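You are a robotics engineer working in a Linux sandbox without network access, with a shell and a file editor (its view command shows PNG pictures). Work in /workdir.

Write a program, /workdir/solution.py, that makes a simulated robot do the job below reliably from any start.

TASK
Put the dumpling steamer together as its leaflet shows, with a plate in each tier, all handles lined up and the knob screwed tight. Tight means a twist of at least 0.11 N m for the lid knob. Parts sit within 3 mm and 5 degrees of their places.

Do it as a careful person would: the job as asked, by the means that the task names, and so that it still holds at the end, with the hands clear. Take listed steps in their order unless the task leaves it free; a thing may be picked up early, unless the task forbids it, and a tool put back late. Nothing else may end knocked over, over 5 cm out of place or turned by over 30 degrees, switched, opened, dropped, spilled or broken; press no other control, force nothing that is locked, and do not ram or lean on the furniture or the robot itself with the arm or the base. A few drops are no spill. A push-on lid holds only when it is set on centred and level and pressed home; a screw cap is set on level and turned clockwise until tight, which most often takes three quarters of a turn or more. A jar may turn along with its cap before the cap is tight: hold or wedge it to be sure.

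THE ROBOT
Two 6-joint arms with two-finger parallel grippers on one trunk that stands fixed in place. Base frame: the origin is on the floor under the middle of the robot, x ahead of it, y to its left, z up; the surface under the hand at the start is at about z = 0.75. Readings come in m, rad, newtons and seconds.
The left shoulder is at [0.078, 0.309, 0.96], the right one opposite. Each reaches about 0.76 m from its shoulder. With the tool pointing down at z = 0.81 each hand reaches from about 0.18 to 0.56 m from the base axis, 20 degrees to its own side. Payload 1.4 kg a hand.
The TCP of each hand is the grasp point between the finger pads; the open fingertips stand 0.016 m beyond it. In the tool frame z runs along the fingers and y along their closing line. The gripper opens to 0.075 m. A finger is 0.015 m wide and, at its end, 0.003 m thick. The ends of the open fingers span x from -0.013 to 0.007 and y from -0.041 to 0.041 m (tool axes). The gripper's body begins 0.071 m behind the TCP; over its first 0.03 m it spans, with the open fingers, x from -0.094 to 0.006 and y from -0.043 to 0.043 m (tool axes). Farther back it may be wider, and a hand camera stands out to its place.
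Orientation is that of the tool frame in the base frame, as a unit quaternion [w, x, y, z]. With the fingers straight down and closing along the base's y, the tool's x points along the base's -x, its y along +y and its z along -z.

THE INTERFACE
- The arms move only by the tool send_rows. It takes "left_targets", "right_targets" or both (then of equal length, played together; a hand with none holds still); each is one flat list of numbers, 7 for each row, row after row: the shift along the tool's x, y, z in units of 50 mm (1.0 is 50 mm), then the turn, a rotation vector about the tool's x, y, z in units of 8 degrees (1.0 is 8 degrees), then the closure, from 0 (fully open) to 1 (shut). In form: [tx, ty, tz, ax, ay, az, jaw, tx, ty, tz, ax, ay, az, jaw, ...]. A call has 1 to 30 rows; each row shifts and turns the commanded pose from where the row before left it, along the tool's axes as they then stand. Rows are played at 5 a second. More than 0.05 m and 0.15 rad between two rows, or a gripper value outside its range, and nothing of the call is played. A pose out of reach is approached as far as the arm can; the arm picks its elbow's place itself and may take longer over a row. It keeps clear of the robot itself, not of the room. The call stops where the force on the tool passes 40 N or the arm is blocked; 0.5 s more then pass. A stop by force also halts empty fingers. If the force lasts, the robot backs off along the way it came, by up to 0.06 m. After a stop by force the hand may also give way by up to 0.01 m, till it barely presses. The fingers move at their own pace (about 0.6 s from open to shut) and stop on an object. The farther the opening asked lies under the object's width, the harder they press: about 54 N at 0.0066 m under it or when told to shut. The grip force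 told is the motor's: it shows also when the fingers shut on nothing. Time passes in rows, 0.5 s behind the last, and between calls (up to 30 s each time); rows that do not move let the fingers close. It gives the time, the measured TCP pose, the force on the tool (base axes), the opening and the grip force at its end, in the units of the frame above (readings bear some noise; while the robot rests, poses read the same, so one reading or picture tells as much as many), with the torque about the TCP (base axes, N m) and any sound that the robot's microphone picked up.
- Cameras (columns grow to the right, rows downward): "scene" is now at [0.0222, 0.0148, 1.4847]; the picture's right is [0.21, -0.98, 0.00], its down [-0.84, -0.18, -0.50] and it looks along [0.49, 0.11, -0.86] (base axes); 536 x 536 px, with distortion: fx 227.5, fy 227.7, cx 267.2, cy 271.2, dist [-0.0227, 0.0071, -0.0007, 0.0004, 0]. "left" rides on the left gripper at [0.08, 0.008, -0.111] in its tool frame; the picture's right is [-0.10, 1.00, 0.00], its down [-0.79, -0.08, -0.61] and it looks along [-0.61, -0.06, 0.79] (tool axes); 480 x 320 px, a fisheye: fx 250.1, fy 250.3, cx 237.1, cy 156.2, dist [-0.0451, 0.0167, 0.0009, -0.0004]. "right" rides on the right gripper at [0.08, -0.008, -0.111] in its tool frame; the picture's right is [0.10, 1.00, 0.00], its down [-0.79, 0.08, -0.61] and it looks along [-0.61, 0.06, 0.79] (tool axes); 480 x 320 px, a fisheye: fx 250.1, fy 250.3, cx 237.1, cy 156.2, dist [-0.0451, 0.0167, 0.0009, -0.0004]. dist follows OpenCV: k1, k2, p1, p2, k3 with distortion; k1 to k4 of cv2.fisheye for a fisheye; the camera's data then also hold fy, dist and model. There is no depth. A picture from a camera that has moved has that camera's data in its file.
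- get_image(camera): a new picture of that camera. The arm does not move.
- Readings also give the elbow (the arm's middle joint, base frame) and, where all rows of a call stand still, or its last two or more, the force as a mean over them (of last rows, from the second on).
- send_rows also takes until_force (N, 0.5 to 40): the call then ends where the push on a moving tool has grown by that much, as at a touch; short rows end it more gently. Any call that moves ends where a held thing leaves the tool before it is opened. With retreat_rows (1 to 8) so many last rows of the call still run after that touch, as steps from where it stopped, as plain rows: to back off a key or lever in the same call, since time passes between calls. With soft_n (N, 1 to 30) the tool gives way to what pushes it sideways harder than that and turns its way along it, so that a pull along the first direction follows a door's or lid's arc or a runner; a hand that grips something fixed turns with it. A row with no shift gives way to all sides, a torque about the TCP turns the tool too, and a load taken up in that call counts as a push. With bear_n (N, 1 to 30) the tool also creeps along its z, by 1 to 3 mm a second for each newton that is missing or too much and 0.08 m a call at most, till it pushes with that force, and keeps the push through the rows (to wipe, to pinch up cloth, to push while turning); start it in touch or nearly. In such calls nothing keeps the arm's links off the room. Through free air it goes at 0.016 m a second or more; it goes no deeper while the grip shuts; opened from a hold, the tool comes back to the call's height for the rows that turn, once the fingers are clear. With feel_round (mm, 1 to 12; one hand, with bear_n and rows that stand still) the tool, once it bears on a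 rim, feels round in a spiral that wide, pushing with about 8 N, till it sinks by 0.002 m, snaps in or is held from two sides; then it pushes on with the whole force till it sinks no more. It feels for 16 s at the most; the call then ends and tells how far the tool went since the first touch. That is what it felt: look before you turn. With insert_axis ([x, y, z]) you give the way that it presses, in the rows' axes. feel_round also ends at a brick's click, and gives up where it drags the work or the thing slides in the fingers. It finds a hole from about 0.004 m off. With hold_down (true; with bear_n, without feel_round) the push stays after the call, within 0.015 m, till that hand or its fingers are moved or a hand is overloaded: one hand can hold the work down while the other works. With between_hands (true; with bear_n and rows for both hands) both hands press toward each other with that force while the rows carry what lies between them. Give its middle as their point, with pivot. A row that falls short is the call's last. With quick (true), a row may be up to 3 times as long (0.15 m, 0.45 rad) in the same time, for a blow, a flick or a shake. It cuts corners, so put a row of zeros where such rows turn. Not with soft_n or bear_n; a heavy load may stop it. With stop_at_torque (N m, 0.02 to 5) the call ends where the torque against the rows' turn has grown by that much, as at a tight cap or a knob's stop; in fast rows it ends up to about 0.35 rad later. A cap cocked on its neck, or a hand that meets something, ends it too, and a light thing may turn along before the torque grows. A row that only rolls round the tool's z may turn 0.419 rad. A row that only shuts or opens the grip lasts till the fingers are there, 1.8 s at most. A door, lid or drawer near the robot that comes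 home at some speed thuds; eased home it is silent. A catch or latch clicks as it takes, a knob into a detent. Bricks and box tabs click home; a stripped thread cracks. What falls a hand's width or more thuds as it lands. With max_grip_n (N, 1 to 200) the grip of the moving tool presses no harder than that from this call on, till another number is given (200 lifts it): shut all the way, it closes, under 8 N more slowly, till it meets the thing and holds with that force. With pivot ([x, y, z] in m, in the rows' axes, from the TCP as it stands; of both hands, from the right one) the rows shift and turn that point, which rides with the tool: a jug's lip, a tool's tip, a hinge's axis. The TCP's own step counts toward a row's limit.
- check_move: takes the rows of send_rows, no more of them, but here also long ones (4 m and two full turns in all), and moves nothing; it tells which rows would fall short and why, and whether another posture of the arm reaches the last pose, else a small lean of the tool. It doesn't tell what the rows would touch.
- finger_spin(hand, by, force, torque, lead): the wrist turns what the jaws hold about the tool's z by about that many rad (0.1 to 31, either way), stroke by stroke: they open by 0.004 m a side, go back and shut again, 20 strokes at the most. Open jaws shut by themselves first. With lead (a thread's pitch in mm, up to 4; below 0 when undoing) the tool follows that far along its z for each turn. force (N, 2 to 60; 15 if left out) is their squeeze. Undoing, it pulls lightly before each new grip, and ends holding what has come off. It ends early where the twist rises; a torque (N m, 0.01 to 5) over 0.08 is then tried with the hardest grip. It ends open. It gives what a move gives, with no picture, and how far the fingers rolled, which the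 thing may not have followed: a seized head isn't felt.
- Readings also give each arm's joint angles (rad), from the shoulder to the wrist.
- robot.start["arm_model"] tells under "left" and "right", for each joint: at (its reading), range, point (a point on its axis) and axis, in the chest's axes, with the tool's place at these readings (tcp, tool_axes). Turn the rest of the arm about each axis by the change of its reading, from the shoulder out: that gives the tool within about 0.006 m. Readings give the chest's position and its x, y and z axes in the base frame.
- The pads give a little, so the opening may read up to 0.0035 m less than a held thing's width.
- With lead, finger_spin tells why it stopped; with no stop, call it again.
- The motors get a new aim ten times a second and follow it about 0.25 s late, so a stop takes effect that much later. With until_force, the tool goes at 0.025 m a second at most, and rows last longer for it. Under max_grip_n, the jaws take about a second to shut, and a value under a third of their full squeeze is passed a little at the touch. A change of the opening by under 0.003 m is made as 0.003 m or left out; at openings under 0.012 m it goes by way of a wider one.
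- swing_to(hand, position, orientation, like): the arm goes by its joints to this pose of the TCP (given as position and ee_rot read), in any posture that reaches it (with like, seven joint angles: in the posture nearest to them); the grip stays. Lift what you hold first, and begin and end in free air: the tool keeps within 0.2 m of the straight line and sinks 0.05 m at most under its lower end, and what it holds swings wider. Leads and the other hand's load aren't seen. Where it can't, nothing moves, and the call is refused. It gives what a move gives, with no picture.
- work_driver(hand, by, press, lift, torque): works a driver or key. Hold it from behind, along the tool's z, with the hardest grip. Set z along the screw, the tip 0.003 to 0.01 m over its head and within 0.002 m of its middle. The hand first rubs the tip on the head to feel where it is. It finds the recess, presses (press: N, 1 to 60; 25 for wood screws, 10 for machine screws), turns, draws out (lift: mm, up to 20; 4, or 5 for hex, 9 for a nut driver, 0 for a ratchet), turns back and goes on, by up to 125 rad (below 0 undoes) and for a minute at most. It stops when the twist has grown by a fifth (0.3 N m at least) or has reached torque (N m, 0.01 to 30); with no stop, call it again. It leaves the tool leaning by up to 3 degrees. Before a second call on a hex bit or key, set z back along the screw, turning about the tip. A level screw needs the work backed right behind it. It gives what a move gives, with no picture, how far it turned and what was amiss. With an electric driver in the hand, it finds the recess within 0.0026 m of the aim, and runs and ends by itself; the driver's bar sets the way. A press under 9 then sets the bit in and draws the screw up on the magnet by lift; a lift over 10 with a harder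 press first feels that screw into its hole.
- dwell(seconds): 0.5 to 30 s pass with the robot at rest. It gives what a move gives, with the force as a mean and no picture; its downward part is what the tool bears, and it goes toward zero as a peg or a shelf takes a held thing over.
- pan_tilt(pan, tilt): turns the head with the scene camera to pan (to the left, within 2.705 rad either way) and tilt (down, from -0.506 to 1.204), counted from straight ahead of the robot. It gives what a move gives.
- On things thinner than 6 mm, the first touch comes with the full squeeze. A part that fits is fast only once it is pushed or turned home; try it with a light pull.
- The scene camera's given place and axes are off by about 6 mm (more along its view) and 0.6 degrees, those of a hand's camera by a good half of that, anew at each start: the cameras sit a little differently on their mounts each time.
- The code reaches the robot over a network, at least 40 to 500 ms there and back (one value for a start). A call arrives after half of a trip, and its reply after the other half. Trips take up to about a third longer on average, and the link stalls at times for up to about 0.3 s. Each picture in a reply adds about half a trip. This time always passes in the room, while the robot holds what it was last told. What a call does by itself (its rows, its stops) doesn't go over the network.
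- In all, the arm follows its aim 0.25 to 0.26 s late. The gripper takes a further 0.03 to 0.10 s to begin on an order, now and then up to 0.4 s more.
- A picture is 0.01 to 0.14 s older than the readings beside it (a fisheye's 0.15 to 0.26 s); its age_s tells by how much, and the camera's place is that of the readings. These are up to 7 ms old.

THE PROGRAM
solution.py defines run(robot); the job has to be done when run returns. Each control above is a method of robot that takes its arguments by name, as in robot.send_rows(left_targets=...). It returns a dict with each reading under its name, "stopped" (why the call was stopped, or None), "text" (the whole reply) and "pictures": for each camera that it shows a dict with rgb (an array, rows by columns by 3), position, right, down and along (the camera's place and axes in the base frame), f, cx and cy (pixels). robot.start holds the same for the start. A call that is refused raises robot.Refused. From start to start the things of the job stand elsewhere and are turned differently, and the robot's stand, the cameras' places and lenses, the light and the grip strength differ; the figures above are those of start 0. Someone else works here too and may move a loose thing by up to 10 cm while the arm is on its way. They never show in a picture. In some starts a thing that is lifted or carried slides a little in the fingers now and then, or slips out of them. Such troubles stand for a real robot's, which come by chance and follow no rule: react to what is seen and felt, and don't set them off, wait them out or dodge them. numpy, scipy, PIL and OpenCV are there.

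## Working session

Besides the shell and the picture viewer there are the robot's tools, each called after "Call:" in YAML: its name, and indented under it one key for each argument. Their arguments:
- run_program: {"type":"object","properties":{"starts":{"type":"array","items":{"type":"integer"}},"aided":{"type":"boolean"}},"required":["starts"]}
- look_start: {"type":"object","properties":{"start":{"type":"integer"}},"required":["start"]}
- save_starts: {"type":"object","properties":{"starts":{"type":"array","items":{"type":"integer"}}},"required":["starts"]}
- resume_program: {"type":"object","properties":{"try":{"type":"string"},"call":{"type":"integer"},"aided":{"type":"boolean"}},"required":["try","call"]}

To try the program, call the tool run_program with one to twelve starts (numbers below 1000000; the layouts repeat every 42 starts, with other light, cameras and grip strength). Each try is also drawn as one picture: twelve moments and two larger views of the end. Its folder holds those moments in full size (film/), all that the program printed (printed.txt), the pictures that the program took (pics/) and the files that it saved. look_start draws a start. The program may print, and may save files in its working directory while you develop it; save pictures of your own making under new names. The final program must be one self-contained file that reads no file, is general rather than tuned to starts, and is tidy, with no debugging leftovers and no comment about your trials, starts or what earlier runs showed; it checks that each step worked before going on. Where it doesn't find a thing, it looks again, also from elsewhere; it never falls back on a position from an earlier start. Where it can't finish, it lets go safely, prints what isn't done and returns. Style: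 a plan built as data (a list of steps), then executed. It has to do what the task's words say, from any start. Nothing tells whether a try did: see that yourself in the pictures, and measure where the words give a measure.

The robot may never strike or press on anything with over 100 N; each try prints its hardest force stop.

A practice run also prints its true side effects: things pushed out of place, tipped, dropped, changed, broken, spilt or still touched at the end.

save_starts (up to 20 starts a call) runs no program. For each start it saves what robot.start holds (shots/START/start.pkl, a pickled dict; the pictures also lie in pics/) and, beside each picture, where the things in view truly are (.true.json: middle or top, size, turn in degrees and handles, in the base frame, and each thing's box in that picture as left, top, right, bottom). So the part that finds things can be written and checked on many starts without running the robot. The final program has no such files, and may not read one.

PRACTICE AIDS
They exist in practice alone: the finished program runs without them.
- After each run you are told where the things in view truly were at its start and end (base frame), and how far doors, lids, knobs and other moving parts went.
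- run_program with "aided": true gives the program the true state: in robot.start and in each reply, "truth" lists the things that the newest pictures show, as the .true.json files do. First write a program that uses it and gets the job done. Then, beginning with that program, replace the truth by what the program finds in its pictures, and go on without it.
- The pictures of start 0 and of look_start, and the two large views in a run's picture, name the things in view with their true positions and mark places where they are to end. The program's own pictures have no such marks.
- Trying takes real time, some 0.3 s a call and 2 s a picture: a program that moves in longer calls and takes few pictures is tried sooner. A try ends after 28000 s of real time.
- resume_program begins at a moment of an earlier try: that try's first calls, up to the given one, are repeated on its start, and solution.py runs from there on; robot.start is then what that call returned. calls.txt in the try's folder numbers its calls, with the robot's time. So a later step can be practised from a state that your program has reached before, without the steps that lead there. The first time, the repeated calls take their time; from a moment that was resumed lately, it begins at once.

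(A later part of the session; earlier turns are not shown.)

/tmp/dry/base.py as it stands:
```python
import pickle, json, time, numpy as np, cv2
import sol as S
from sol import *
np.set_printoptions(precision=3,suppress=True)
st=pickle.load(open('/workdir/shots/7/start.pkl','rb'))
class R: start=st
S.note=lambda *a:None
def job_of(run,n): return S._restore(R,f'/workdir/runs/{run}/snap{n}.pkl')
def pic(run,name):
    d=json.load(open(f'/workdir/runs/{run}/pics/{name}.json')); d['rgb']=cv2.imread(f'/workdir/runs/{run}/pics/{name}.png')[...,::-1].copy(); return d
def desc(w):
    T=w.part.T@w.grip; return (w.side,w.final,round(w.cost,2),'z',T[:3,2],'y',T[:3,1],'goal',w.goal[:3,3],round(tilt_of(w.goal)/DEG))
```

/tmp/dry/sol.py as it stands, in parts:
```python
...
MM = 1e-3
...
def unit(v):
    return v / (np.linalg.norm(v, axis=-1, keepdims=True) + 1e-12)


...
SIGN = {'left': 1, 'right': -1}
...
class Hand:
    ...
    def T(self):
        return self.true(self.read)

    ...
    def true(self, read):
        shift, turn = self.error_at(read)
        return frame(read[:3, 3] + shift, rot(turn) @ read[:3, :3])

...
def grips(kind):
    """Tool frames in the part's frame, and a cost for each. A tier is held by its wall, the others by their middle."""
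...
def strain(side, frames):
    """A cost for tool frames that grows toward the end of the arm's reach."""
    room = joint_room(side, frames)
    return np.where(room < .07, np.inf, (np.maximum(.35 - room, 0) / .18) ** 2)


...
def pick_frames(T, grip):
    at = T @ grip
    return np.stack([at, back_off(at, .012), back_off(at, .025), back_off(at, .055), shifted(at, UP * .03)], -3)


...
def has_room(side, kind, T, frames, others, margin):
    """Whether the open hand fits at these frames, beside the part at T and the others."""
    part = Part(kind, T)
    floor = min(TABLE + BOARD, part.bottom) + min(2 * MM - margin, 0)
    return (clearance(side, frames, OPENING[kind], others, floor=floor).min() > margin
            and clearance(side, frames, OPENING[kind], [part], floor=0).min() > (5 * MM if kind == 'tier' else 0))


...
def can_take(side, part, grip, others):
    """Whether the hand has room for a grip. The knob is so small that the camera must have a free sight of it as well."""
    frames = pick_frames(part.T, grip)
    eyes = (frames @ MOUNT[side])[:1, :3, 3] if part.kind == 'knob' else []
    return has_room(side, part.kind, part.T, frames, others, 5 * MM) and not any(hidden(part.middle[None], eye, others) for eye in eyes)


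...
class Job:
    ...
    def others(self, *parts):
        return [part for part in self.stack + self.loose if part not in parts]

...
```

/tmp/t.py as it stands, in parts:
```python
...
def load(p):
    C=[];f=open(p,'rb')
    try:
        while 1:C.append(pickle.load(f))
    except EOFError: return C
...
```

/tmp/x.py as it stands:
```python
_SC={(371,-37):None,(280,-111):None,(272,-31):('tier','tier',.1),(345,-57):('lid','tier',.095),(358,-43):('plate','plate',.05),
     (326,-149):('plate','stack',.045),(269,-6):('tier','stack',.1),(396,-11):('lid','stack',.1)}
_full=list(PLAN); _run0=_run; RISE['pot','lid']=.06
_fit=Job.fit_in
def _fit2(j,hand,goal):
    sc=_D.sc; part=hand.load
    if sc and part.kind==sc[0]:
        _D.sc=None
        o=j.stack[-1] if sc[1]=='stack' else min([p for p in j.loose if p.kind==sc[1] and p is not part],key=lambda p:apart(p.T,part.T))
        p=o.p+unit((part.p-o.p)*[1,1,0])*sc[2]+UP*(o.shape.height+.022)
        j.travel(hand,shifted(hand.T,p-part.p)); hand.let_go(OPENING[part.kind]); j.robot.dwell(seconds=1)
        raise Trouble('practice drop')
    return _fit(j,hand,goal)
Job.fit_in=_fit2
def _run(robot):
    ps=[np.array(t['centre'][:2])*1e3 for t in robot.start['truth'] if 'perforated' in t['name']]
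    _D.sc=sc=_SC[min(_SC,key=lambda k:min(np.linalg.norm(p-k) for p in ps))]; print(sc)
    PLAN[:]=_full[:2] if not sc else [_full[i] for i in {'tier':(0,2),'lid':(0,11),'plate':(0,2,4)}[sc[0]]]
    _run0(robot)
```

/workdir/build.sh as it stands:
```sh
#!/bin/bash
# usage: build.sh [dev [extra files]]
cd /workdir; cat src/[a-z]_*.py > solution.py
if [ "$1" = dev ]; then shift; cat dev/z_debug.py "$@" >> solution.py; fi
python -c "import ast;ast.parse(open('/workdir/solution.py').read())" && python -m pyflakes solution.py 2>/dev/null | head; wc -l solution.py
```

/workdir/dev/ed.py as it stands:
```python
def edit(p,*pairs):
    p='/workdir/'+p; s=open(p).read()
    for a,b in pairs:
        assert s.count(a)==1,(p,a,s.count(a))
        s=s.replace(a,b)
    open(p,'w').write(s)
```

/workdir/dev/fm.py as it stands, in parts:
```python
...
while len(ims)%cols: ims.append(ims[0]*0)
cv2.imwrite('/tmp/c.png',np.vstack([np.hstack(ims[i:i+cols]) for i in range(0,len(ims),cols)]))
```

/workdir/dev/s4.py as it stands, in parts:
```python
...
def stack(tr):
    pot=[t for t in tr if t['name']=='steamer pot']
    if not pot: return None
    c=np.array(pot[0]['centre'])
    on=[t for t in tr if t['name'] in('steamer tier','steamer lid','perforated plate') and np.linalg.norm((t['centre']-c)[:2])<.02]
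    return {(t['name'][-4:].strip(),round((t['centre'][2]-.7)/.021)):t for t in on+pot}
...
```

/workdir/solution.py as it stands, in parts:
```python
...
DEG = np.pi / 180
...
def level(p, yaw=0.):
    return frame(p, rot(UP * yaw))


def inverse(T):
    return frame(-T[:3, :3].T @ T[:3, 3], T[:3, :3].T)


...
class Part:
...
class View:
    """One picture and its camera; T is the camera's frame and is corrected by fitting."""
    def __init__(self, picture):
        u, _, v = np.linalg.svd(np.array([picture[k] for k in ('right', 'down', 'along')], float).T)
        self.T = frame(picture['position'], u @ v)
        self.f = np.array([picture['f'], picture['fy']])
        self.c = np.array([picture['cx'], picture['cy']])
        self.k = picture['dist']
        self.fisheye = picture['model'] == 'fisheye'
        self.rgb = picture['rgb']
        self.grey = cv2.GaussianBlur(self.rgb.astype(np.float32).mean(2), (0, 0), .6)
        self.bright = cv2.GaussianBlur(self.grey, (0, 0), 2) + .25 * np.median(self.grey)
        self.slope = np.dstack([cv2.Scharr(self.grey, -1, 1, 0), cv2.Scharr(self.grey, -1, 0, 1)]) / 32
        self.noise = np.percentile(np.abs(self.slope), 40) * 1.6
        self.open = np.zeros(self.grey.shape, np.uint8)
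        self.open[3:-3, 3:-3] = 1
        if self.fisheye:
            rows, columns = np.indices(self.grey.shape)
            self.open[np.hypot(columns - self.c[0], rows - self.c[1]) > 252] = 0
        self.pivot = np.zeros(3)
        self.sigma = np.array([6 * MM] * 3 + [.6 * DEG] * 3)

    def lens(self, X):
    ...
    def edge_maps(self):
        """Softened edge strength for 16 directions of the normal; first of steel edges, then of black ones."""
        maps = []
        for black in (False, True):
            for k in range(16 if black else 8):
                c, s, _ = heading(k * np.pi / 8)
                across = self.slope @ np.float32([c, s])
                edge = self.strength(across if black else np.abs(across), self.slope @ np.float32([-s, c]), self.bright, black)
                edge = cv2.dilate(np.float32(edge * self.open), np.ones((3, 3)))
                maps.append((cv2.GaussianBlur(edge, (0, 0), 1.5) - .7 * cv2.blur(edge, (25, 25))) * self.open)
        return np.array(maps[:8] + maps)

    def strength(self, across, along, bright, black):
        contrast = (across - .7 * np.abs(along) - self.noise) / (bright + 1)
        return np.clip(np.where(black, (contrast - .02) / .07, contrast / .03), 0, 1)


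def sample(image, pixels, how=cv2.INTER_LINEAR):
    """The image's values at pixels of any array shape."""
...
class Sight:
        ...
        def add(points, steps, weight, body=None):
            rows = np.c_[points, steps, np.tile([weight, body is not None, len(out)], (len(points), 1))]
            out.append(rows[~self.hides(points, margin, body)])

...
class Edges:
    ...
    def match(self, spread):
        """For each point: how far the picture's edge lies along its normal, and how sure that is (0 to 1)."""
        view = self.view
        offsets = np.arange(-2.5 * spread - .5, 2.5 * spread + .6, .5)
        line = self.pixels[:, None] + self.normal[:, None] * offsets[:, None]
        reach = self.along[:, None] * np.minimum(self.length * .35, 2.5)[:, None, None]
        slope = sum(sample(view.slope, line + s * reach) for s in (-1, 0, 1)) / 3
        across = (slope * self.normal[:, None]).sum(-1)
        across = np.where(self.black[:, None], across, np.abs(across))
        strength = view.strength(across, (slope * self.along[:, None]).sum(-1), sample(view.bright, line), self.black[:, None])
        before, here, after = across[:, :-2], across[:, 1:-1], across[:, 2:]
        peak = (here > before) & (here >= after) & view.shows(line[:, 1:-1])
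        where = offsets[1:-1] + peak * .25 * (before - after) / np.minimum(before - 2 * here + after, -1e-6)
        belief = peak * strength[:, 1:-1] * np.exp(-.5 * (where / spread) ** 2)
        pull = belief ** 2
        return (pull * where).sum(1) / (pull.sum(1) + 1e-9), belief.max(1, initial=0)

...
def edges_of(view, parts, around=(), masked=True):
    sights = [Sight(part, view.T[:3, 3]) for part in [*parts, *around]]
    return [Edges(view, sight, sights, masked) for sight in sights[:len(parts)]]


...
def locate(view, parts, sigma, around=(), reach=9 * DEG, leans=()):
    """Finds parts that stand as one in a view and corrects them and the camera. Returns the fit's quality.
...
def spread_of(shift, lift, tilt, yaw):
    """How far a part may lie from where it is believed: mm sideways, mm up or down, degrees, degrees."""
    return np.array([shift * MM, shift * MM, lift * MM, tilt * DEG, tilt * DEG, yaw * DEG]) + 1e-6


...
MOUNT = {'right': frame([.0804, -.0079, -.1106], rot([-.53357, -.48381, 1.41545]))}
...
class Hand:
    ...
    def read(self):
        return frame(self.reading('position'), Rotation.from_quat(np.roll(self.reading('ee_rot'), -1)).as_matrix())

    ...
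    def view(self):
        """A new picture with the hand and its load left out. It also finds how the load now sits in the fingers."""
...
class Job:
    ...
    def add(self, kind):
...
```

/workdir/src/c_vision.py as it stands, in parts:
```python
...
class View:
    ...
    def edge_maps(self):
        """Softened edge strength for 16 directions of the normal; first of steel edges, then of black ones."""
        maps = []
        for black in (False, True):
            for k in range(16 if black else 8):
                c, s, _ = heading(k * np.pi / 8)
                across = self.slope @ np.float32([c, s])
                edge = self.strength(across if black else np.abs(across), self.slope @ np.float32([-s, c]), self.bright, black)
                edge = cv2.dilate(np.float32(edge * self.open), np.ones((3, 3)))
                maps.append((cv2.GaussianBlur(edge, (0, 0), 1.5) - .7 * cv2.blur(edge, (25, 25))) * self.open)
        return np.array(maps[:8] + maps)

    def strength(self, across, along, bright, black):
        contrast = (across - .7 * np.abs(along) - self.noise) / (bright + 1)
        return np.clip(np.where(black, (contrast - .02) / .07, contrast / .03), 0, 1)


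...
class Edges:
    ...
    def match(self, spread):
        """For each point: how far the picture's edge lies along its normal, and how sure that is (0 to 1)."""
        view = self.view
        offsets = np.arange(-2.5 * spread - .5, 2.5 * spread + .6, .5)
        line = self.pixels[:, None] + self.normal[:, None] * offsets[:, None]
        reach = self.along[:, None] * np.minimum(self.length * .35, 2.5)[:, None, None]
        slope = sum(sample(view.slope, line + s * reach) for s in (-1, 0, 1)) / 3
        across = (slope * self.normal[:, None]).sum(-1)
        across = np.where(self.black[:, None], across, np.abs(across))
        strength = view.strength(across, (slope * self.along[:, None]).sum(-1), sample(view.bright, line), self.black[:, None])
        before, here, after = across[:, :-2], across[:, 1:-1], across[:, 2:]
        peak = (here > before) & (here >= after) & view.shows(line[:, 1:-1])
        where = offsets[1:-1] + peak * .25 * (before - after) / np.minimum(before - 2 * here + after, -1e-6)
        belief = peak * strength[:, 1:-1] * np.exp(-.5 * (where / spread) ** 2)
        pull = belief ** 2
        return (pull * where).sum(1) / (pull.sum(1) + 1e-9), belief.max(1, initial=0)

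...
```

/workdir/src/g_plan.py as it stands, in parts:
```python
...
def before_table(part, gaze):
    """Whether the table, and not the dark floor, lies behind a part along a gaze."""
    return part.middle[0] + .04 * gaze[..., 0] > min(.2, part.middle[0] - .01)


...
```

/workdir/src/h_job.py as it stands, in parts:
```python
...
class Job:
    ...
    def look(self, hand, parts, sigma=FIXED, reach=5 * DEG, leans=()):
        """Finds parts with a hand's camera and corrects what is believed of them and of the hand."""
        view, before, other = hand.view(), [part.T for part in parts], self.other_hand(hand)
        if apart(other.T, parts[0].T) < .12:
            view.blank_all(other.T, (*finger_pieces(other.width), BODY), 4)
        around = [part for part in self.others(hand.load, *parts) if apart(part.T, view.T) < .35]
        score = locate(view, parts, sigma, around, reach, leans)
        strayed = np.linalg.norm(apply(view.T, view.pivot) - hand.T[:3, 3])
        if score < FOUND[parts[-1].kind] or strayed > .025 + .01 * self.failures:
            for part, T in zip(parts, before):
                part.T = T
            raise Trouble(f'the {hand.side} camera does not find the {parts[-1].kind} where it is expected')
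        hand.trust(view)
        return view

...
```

```bash
cd /workdir && cp solution.py /tmp/dry/solc.py && cd /tmp/dry && cat > t146.py <<'E'
import json,cv2,numpy as np,re
src=open('solc.py').read()
import sys
mode=sys.argv[1]
if mode!='0':
    src=src.replace("edge = self.strength(across if black else np.abs(across), self.slope","edge = self.strength(np.where(black & (self.bright > self.dim), across, np.abs(across)), self.slope")
    src=src.replace("across = np.where(self.black[:, None], across, np.abs(across))","across = np.where(self.black[:, None] & (sample(view.bright, line) > view.dim), across, np.abs(across))")
    src=src.replace("        self.pivot = np.zeros(3)\n","        self.pivot = np.zeros(3)\n        self.dim = %s\n"%mode)
exec(src)
np.set_printoptions(precision=3,suppress=True)
def pic(run,name):
    d=json.load(open(f'/workdir/runs/{run}/pics/{name}.json')); d['rgb']=cv2.imread(f'/workdir/runs/{run}/pics/{name}.png')[...,::-1].copy(); return d
out=[]
for n in ('031','045','059'):
    v=View(pic('055_start146',n+'_right'))
    v.pivot,v.sigma=inverse(MOUNT['right'])[:3,3],spread_of(7,5,2,2)
    k=Part('knob',level([.202,.064,.752]))
    s=locate(v,[k],spread_of(3,3,1,5),(),10*DEG)
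    print(n,s,k.p,np.median(v.grey),v.noise)
    e=edges_of(v,[k])[0]; b=e.match(.8)[1]
    c=e.pixels.mean(0).astype(int)
    print(sample(v.bright,e.pixels).round())
    im=cv2.resize(np.clip(v.rgb[c[1]-40:c[1]+40,c[0]-40:c[0]+40,::-1]*2.,0,255).astype(np.uint8),None,fx=6,fy=6,interpolation=cv2.INTER_CUBIC)
    for p,q in zip(e.pixels,b): cv2.circle(im,tuple(((p-c+40.5)*6).astype(int).tolist()),2,(0,int(255*q),int(255*(1-q))),-1)
    out.append(im)
cv2.imwrite('/tmp/c.png',np.hstack(out))
E
python t146.py 0; python t146.py 1000
```

```text
031 0.08159780818706382 [0.203 0.065 0.754] 45.142517 1.0215389
[33. 36. 38. 40. 44. 45. 47. 50. 51. 49. 47. 45. 45. 46. 48. 48. 49. 51.
 52. 53. 59. 67. 58. 46. 41. 37. 37. 38. 40. 42. 42. 38. 34. 33. 58. 60.
 58. 51.]
045 0.18541507782850636 [0.202 0.066 0.752] 45.58249 1.0181798
[33. 33. 33. 35. 42. 48. 48. 47. 47. 48. 49. 48. 47. 47. 49. 54. 56. 54.
 50. 51. 59. 67. 58. 47. 44. 43. 41. 41. 42. 45. 44. 38. 34. 33. 59. 60.
 58. 52.]
059 -0.01611898172739513 [0.203 0.065 0.754] 45.115963 1.02048
[35. 38. 41. 44. 46. 47. 47. 47. 47. 46. 44. 42. 41. 44. 46. 47. 47. 49.
 49. 51. 60. 68. 56. 44. 37. 35. 34. 34. 37. 42. 44. 40. 35. 33. 56. 59.
 57. 51.]
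031 0.2577073238137931 [0.202 0.066 0.752] 45.142517 1.0215389
[33. 33. 33. 35. 41. 47. 49. 49. 48. 48. 47. 48. 49. 50. 51. 52. 53. 53.
 51. 53. 59. 67. 60. 51. 46. 42. 40. 40. 42. 43. 41. 36. 31. 29. 57. 58.
 58. 54.]
045 0.2114637102893967 [0.202 0.066 0.752] 45.58249 1.0181798
[33. 33. 33. 35. 42. 48. 48. 47. 47. 48. 49. 48. 47. 47. 49. 54. 56. 54.
 50. 51. 60. 68. 58. 47. 44. 42. 41. 41. 42. 45. 44. 38. 33. 33. 59. 60.
 58. 52.]
059 0.22339920007358768 [0.202 0.066 0.752] 45.115963 1.02048
[34. 36. 37. 39. 44. 49. 50. 48. 46. 46. 46. 46. 46. 47. 48. 49. 51. 51.
 49. 52. 60. 66. 56. 48. 42. 39. 38. 37. 38. 41. 42. 38. 32. 30. 56. 57.
 57. 54.]
```

View /tmp/c.png

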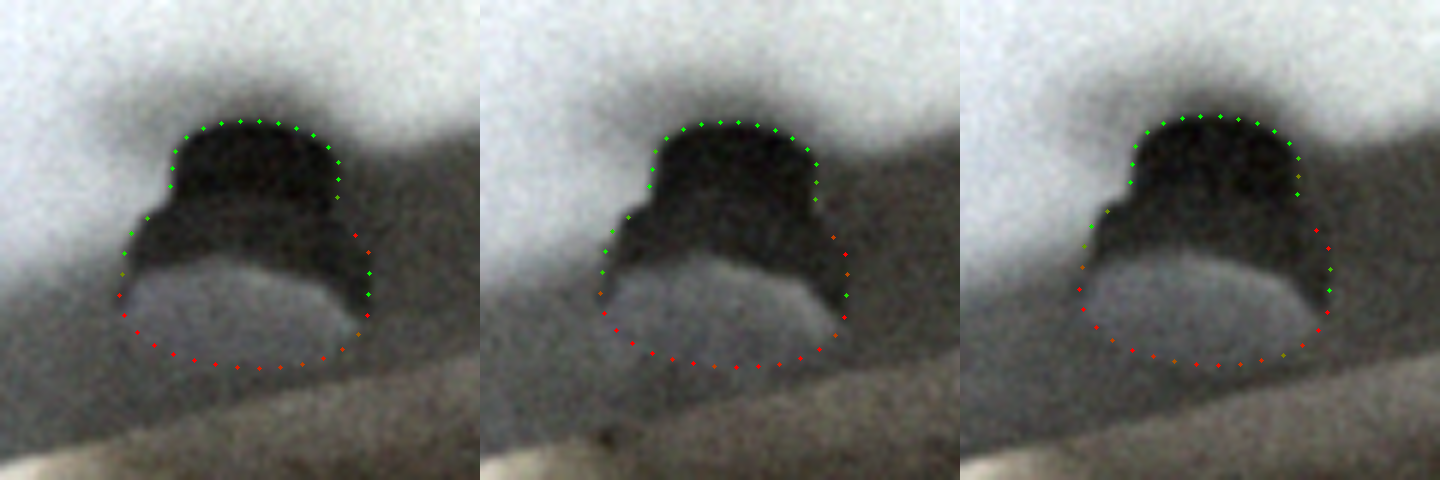

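```bash
cd /workdir && ls runs/055_start146/*.pkl; sed -n 95,183p src/e_arm.py; cat src/[a-z]_*.py dev/z_debug.py > /tmp/dry/sol.py; cd /tmp/dry; cat > u146.py <<'E'
from base import *
import glob
n=sorted(glob.glob('/workdir/runs/055_start146/snap*.pkl'))[-1].split('snap')[1][:-4]
job=job_of('055_start146',n)
knob=[p for p in job.loose if p.kind=='knob']
if not knob: knob=[Part('knob',level([.202,.064,.752]))]; job.loose+=knob
knob=knob[0]; print(knob.p,job.stack[0].p)
fr,co=grips('knob')
for side in SIGN:
    st_=strain(side,pick_frames(knob.T,fr)).max(-1)
    print(side)
    for t in range(12):
        row=''
        for y in range(36):
            i=y*12+t
            if not np.isfinite(st_[i]): row+='.'
            elif not has_room(side,'knob',knob.T,pick_frames(knob.T,fr[i]),[],5*MM): row+='T'
            elif not has_room(side,'knob',knob.T,pick_frames(knob.T,fr[i]),job.others(knob),5*MM): row+='o'
            elif not can_take(side,knob,fr[i],job.others(knob)): row+='h'
            else: row+=str(min(9,int(st_[i]+co[i])))
        print(t*5,row)
E
python u146.py
```

```text
runs/055_start146/calls.pkl
runs/055_start146/cases.pkl
runs/055_start146/pics.pkl
runs/055_start146/snap15.pkl
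runs/055_start146/snap45.pkl
runs/055_start146/surveys.pkl
    share = np.clip(((points - shoulder) * (elbow - shoulder)).sum(-1, keepdims=True) / UPPER_ARM ** 2, 0, 1)
    return np.min([np.linalg.norm(np.maximum(box, 0), axis=0) + np.minimum(box.max(0), 0),
                   np.linalg.norm(points[..., :2], axis=-1) - .02,
                   np.linalg.norm(points - SHOULDER * [1, SIGN[side], 1] + UP * .02, axis=-1) - .07,
                   np.linalg.norm(points - shoulder - share * (elbow - shoulder), axis=-1) - ARM_RADIUS], 0)


@lru_cache
def hand_balls(opening_mm):
    """The hand as balls in the tool's frame: x, y, z, radius."""
    sections = np.array(FINGER)[::-1]
    balls = [(x, 0 + y, -86, 20) for x in (-78, -44, -10) for y in (-28, 28)]
    balls += [(-44, 0, -125, 38), (-44, 0, -166, 42), (80, 0, -111, 24), (92, 0, -127, 20), (40, 0, -115, 14)]
    for z in (16.5, 12, 7, 2, -4, -10, -17, -24, -35, -47, -59, -71):
        x0, x1, thick = (np.interp(z, sections[:, 0], sections[:, i]) for i in (1, 2, 3))
        balls += [(x, side * (opening_mm / 2 + y), z, 0)
                  for side in (1, -1) for x in np.linspace(x0, x1, 3) for y in (0, thick)]
    return np.array(balls) * MM


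def clearance(side, frames, opening, parts, load=None, floor=TABLE + BOARD, balls=None):
    """For each tool frame: how far hand, forearm and load stay from the parts, the room, the robot and given balls."""
    own = hand_balls(round(opening / MM))
    if load is not None:
        own = np.vstack([own, np.c_[load, np.zeros(len(load))]])
    points = np.concatenate([apply(frames, own[:, :3]), forearm(side, frames)], 1)
    radii = np.r_[own[:, 3], [ARM_RADIUS] * (points.shape[1] - len(own))]
    room = np.minimum(points[..., 2] - floor, Room.distance(points)) - radii
    room[:, :len(own)] = np.minimum(room[:, :len(own)], from_body(side, frames, points[:, :len(own)]) - own[:, 3])
    bulky = radii + .025 * (radii > .03)    # wrist and forearm give the parts a wider berth
    for part in parts:
        near = np.linalg.norm(points - part.p - UP * .03, axis=-1) - bulky < .14
        if near.any():
            distance = part.shape.distance(apply(inverse(part.T), points[near])) - np.broadcast_to(bulky, near.shape)[near]
            room[near] = np.minimum(room[near], distance)
    if balls is not None:
        room = np.minimum(room, (np.linalg.norm(points[:, :, None] - balls[:, :3], axis=-1) - balls[:, 3]).min(-1) - radii)
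    return room.min(1)


def sweep(way, step=.012, turn=5 * DEG):
    """Frames close together along a way of frames."""
    out = [way[0][None]]
    for A, B in zip(way, way[1:]):
        n = int(np.max(np.divide(gap(A, B), (step, turn)))) + 1
        out.append(between(A, B, np.arange(1, n + 1) / n))
    return np.concatenate(out)


def straight_ways(start, goal, random):
    """Ways of up to three straight legs, the shortest first."""
    tries = [(UP * up, UP * (up + rise), 0, 1) for rise in [(start - goal)[2, 3]] for up in max(0, -rise) + np.arange(0, .16, .02)]
    for size in np.linspace(.02, .2, 250):
        a, b = random.normal(0, size / 2, (2, 3)) + UP * size / 2
        tries.append((a, b, *np.sort(random.choice([0, 0, .3, .7, 1, 1], 2))))
    ways = []
    for a, b, *shares in tries:
        vias = between(start, goal, shares)
        vias[:, :3, 3] = start[:3, 3] + a, goal[:3, 3] + b
        way = np.array([start, *vias, goal])
        ways.append((np.linalg.norm(np.diff(way[:, :3, 3], axis=0), axis=1).sum() + vias[:, 2, 3].max(), way))
    return [np.array([start, goal])] + [way for _, way in sorted(ways, key=lambda way: way[0])]


def swung_ways(side, start, goal, random):
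    """Ways that rise, follow an even turn of the joints and sink again. They lead round the joints' stops."""
    for size in np.linspace(0, .5, 300):
        first, last = joints(side, shifted(np.array([start, goal]), UP * random.uniform(0, .18, (2, 1))))
        middle = (first + last) / 2 + random.normal(0, size, 6)
        angles = np.r_[np.linspace(first, middle, 10, endpoint=False), np.linspace(middle, last, 11)]
        if ((JOINT_LOW < angles) & (angles < JOINT_HIGH)).all():
            yield np.array([start, *(tool_at(side, q) for q in angles), goal])


def route(side, start, goal, room_at, wanted=.02):
    """The first of many tried ways from start to goal that is in reach and keeps clear, or None."""
    ends, random = np.array([start, goal]), np.random.default_rng(0)
    reach, (room_start, room_goal) = min(.04, joint_room(side, ends).min() - .02), room_at(ends)
    for way in itertools.chain(straight_ways(start, goal, random), swung_ways(side, start, goal, random)):
        if joint_room(side, way).min() < reach:
            continue
        frames = sweep(way)
        if joint_room(side, frames).min() < reach:
            continue
        from_start, from_goal = (np.linalg.norm(frames[:, :3, 3] - T[:3, 3], axis=1) for T in ends)
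        least = np.minimum(wanted, np.minimum(room_start + from_start / 4, room_goal + from_goal / 4) - 2 * MM)
        if all((room_at(frames[k::4]) >= least[k::4]).all() for k in range(min(4, len(frames)))):
            return list(way[1:])
    return None
[0.202 0.064 0.752] [0.359 0.110 0.750]
left
0 TTTTTTT...........TTTTTTTTTTTTTTTTTT
5 TTTTTT.............TTTTTTTTTTTTTTTTT
10 TTTTTT.............TTTTTTTTTTTTTTTTT
15 TTTTTT.............TTTTTTTTTTTTTTTTT
20 TTTTT...............TTTTTTTTTTTTTTTT
25 TTTTT...............TTTTTTTTTTTTTTTT
30 TTTT.................TTTTTTTTTTTTTTT
35 TTTT.................TTTTTTTTTTTTTTT
40 TTTT..................TTTTTTTTTTTTTT
45 TTT...................oTTTTTTTTTTTTT
50 TTT....................TTTTTT...TTTT
55 TT.....................TTTTT.....TTT
right
0 TTTTTTTTTTTTTTTTTTT............TTTTT
5 TTTTTTTTTTTTTTTTTTT.............TTTT
10 TTTTTTTTTTTTTTTTTTT.............TTTT
15 TTTTTTTTTTTTTTTTTTT.............TTTT
20 TTTTTTTTTTTTTTTTTT..............TTTT
25 TTTTTTTTTTTTTTTTTo...............TTT
30 TTTTTTTTTTTTTTTTTo...............TTT
35 TTTTTTTTTTTTTTTTo................TTT
40 TTTTTTTTTTTTTTToo.................TT
45 TTTTTTTTTTTTTT1oo.................TT
50 TTTTTTTTTTTTTT1o...................T
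55 TTTTTTTTTTTTTTTT...................T
```

```bash
cd /workdir && python - <<'E'
exec(open('dev/ed.py').read())
edit('src/c_vision.py',
("edge = self.strength(across if black else np.abs(across), self.slope @ np.float32([-s, c]), self.bright, black)",
 "edge = self.strength(self.rise(across, black), self.slope @ np.float32([-s, c]), self.bright, black)"),
("""        across = (slope * self.normal[:, None]).sum(-1)
        across = np.where(self.black[:, None], across, np.abs(across))
""","""        across = view.rise((slope * self.normal[:, None]).sum(-1), self.black[:, None])
"""),
("        self.pivot = np.zeros(3)\n","        self.pivot, self.dim = np.zeros(3), False\n"),
("    def strength(self, across, along, bright, black):",
'''    def rise(self, across, black):
        """Outward from a black body the picture must get brighter, unless the background is dim."""
        return np.where(black & (not self.dim), across, np.abs(across))

    def strength(self, across, along, bright, black):'''))
edit('src/h_job.py',
("""        score = locate(view, parts, sigma, around, reach, leans)
        strayed""","""        view.dim = parts[0].kind == 'knob' and not before_table(parts[0], unit(parts[0].middle - view.T[:3, 3]))
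        score = locate(view, parts, sigma, around, reach, leans) + .2 * view.dim
        strayed"""))
E
echo 'PLAN[2:]=[]' > /tmp/x.py; ./build.sh dev /tmp/x.py
python - <<'E'
import json,glob
for s in range(42):
    f=glob.glob(f'/workdir/shots/{s}/pics/*scene*.true.json')
    if not f: continue
    d=json.load(open(f[0]))
    d=d if isinstance(d,list) else d.get('things',d)
    for t in (d if isinstance(d,list) else [dict(v,name=k) for k,v in d.items()]):
        if 'knob' in t['name']: print(s,[t.get(k) for k in ('middle','top','size')])
E
```

```text
2336 solution.py
0 [None, None, [0.032, 0.032, 0.024]]
1 [None, None, [0.032, 0.032, 0.024]]
2 [None, None, [0.032, 0.032, 0.024]]
3 [None, None, [0.032, 0.032, 0.024]]
4 [None, None, [0.032, 0.032, 0.024]]
5 [None, None, [0.032, 0.032, 0.024]]
6 [None, None, [0.032, 0.032, 0.024]]
7 [None, None, [0.032, 0.032, 0.024]]
8 [None, None, [0.032, 0.032, 0.024]]
9 [None, None, [0.032, 0.032, 0.024]]
10 [None, None, [0.032, 0.032, 0.024]]
11 [None, None, [0.032, 0.032, 0.024]]
12 [None, None, [0.032, 0.032, 0.024]]
13 [None, None, [0.032, 0.032, 0.024]]
14 [None, None, [0.032, 0.032, 0.024]]
15 [None, None, [0.032, 0.032, 0.024]]
16 [None, None, [0.032, 0.032, 0.024]]
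17 [None, None, [0.032, 0.032, 0.024]]
18 [None, None, [0.032, 0.032, 0.024]]
19 [None, None, [0.032, 0.032, 0.024]]
20 [None, None, [0.032, 0.032, 0.024]]
21 [None, None, [0.032, 0.032, 0.024]]
22 [None, None, [0.032, 0.032, 0.024]]
23 [None, None, [0.032, 0.032, 0.024]]
24 [None, None, [0.032, 0.032, 0.024]]
25 [None, None, [0.032, 0.032, 0.024]]
26 [None, None, [0.032, 0.032, 0.024]]
27 [None, None, [0.032, 0.032, 0.024]]
28 [None, None, [0.032, 0.032, 0.024]]
29 [None, None, [0.032, 0.032, 0.024]]
30 [None, None, [0.032, 0.032, 0.024]]
31 [None, None, [0.032, 0.032, 0.024]]
32 [None, None, [0.032, 0.032, 0.024]]
33 [None, None, [0.032, 0.032, 0.024]]
34 [None, None, [0.032, 0.032, 0.024]]
35 [None, None, [0.032, 0.032, 0.024]]
36 [None, None, [0.032, 0.032, 0.024]]
37 [None, None, [0.032, 0.032, 0.024]]
38 [None, None, [0.032, 0.032, 0.024]]
39 [None, None, [0.032, 0.032, 0.024]]
```

```bash
cd /workdir && python - <<'E'
import json,glob
for s in range(42):
    f=glob.glob(f'/workdir/shots/{s}/pics/*scene*.true.json')
    if not f: continue
    d=json.load(open(f[0]))
    d=d if isinstance(d,list) else d.get('things',d)
    L=(d if isinstance(d,list) else [dict(v,name=k) for k,v in d.items()])
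    k=[t for t in L if 'knob' in t['name']][0]; p=[t for t in L if 'pot' in t['name'] or 'base' in t['name']][0]
    key=[x for x in k if x not in('name','size','box')]
    print(s,[k[x] for x in key],p[key[0]])
E
```

```text
0 [[0.486, -0.266, 0.77], 155.0, 0, [0.758, 0.782]] [0.407, 0.154, 0.785]
1 [[0.57, -0.354, 0.77], -60.0, 0, [0.758, 0.782]] [0.475, 0.068, 0.785]
2 [[0.432, -0.295, 0.77], 63.0, 0, [0.758, 0.782]] [0.424, 0.058, 0.785]
3 [[0.316, -0.237, 0.77], 140.0, 0, [0.758, 0.782]] [0.475, 0.168, 0.785]
4 [[0.528, -0.28, 0.77], 35.0, 0, [0.758, 0.782]] [0.425, 0.118, 0.785]
5 [[0.567, -0.234, 0.77], -169.0, 0, [0.758, 0.782]] [0.476, 0.114, 0.785]
6 [[0.547, -0.351, 0.77], 176.0, 0, [0.758, 0.782]] [0.519, 0.098, 0.785]
7 [[0.275, -0.216, 0.762], -78.0, 0, [0.75, 0.774]] [0.456, 0.108, 0.785]
8 [[0.567, -0.255, 0.77], 134.0, 0, [0.758, 0.782]] [0.4, 0.115, 0.785]
9 [[0.586, -0.251, 0.77], 138.0, 0, [0.758, 0.782]] [0.475, 0.168, 0.785]
10 [[0.445, -0.254, 0.77], 77.0, 0, [0.758, 0.782]] [0.425, 0.118, 0.785]
11 [[0.468, -0.203, 0.77], 161.0, 0, [0.758, 0.782]] [0.461, 0.166, 0.785]
12 [[0.397, -0.259, 0.77], 10.0, 0, [0.758, 0.782]] [0.364, 0.104, 0.785]
13 [[0.534, 0.08, 0.762], 44.0, 0, [0.75, 0.774]] [0.366, 0.102, 0.785]
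14 [[0.401, -0.257, 0.77], -62.0, 0, [0.758, 0.782]] [0.414, 0.103, 0.785]
15 [[0.351, 0.11, 0.762], -14.0, 0, [0.75, 0.774]] [0.527, 0.165, 0.785]
16 [[0.603, -0.208, 0.77], -69.0, 0, [0.758, 0.782]] [0.475, 0.168, 0.785]
17 [[0.34, 0.125, 0.762], -155.0, 0, [0.75, 0.774]] [0.475, 0.118, 0.785]
18 [[0.273, 0.15, 0.762], 84.0, 0, [0.75, 0.774]] [0.419, 0.153, 0.785]
19 [[0.515, -0.089, 0.77], -113.0, 0, [0.758, 0.782]] [0.475, 0.168, 0.785]
20 [[0.209, 0.071, 0.762], 169.0, 0, [0.75, 0.774]] [0.362, 0.111, 0.785]
21 [[0.211, -0.105, 0.762], 146.0, 180, [0.75, 0.774]] [0.403, 0.097, 0.785]
22 [[0.585, -0.338, 0.77], 89.0, 0, [0.758, 0.782]] [0.525, 0.068, 0.785]
23 [[0.612, 0.134, 0.762], 176.0, 0, [0.75, 0.774]] [0.475, 0.168, 0.785]
24 [[0.597, -0.233, 0.77], 21.0, 0, [0.758, 0.782]] [0.462, 0.157, 0.785]
25 [[0.522, -0.23, 0.77], -4.0, 0, [0.758, 0.782]] [0.41, 0.099, 0.785]
26 [[0.405, -0.088, 0.77], 154.0, 0, [0.758, 0.782]] [0.475, 0.168, 0.785]
27 [[0.387, -0.359, 0.77], 98.0, 0, [0.758, 0.782]] [0.362, 0.091, 0.785]
28 [[0.278, 0.041, 0.762], -121.0, 0, [0.75, 0.774]] [0.425, 0.118, 0.785]
29 [[0.518, -0.266, 0.77], -43.0, 0, [0.758, 0.782]] [0.52, 0.114, 0.785]
30 [[0.557, -0.25, 0.77], 154.0, 0, [0.758, 0.782]] [0.411, 0.143, 0.785]
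31 [[0.542, -0.186, 0.77], -171.0, 0, [0.758, 0.782]] [0.475, 0.168, 0.785]
32 [[0.576, 0.105, 0.762], -56.0, 0, [0.75, 0.774]] [0.425, 0.118, 0.785]
33 [[0.453, -0.312, 0.77], 51.0, 0, [0.758, 0.782]] [0.352, 0.1, 0.785]
34 [[0.424, -0.329, 0.762], -10.0, 180, [0.75, 0.774]] [0.421, 0.163, 0.785]
35 [[0.51, -0.273, 0.77], -55.0, 0, [0.758, 0.782]] [0.425, 0.118, 0.785]
36 [[0.505, -0.223, 0.77], -102.0, 0, [0.758, 0.782]] [0.525, 0.168, 0.785]
37 [[0.58, 0.035, 0.762], -158.0, 0, [0.75, 0.774]] [0.399, 0.108, 0.785]
38 [[0.57, -0.188, 0.77], -88.0, 0, [0.758, 0.782]] [0.475, 0.165, 0.785]
39 [[0.399, -0.004, 0.77], -139.0, 0, [0.758, 0.782]] [0.373, 0.16, 0.785]
```

Call:
run_program:
  starts: [146]
  aided: true

```text
start 146: the program ran to its end; ended at 101 s after 49 calls; force stops 0; side effects: none; picture: runs/056_start146/film.png
truly, at the start (base frame, m): steamer pot middle [0.362, 0.111, 0.785], turned -96.0 degrees; steamer tier middle [0.265, 0.34, 0.784], turned -62.0 degrees; perforated plate middle [0.28, -0.111, 0.77], turned -1.0 degrees; steamer tier middle [0.514, 0.308, 0.783], turned -173.0 degrees; perforated plate middle [0.438, -0.333, 0.77], turned -157.0 degrees; steamer tier middle [0.254, 0.6, 0.784], turned -65.0 degrees; perforated plate middle [0.247, -0.312, 0.77], turned -22.0 degrees; steamer lid middle [0.505, 0.546, 0.78], turned -69.0 degrees; lid knob middle [0.209, 0.071, 0.762], turned 169.0 degrees; tier board middle [0.35, 0.435, 0.754], turned -90.0 degrees; plate board middle [0.374, -0.18, 0.754], turned -92.0 degrees
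truly, at the end (base frame, m): steamer pot middle [0.362, 0.111, 0.785], turned -96.0 degrees; steamer tier middle [0.265, 0.34, 0.784], turned -62.0 degrees; perforated plate middle [0.377, -0.135, 0.77], turned 0.0 degrees; steamer tier middle [0.514, 0.308, 0.783], turned -173.0 degrees; perforated plate middle [0.438, -0.333, 0.77], turned -157.0 degrees; steamer tier middle [0.254, 0.6, 0.784], turned -65.0 degrees; perforated plate middle [0.247, -0.312, 0.77], turned -22.0 degrees; steamer lid middle [0.505, 0.546, 0.78], turned -69.0 degrees; lid knob middle [0.482, -0.083, 0.77], turned 18.0 degrees; plate board middle [0.374, -0.18, 0.754], turned -92.0 degrees; tier board middle [0.35, 0.435, 0.754], turned -90.0 degrees; steamer leaflet middle [0.752, 0.157, 0.883], turned -83.0 degrees
knob within reach: the knob is not in the right hand
time 100.2 calls 49 pics 15 cpu 23
```

```bash
cd /workdir && ./build.sh && awk 'length>140' solution.py | wc -l; python - <<'E'
import ast,re
src=open('solution.py').read(); t=ast.parse(src)
names=set()
for n in ast.walk(t):
    if isinstance(n,(ast.FunctionDef,ast.ClassDef)): names.add(n.name)
for n in t.body:
    if isinstance(n,ast.Assign):
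        for x in ast.walk(n.targets[0]):
            if isinstance(x,ast.Name): names.add(x.id)
    if isinstance(n,(ast.Import,ast.ImportFrom)):
        for a in n.names: names.add(a.asname or a.name)
print([n for n in names if len(re.findall(r'\b'+n+r'\b',src))<2])
print(re.findall(r'truth|open\(|imwrite|pickle',src))
E
cp -r src dev/keep/src_057; cp solution.py dev/keep/clean_057.py
```

```text
2165 solution.py
0
['run']
['truth']
```

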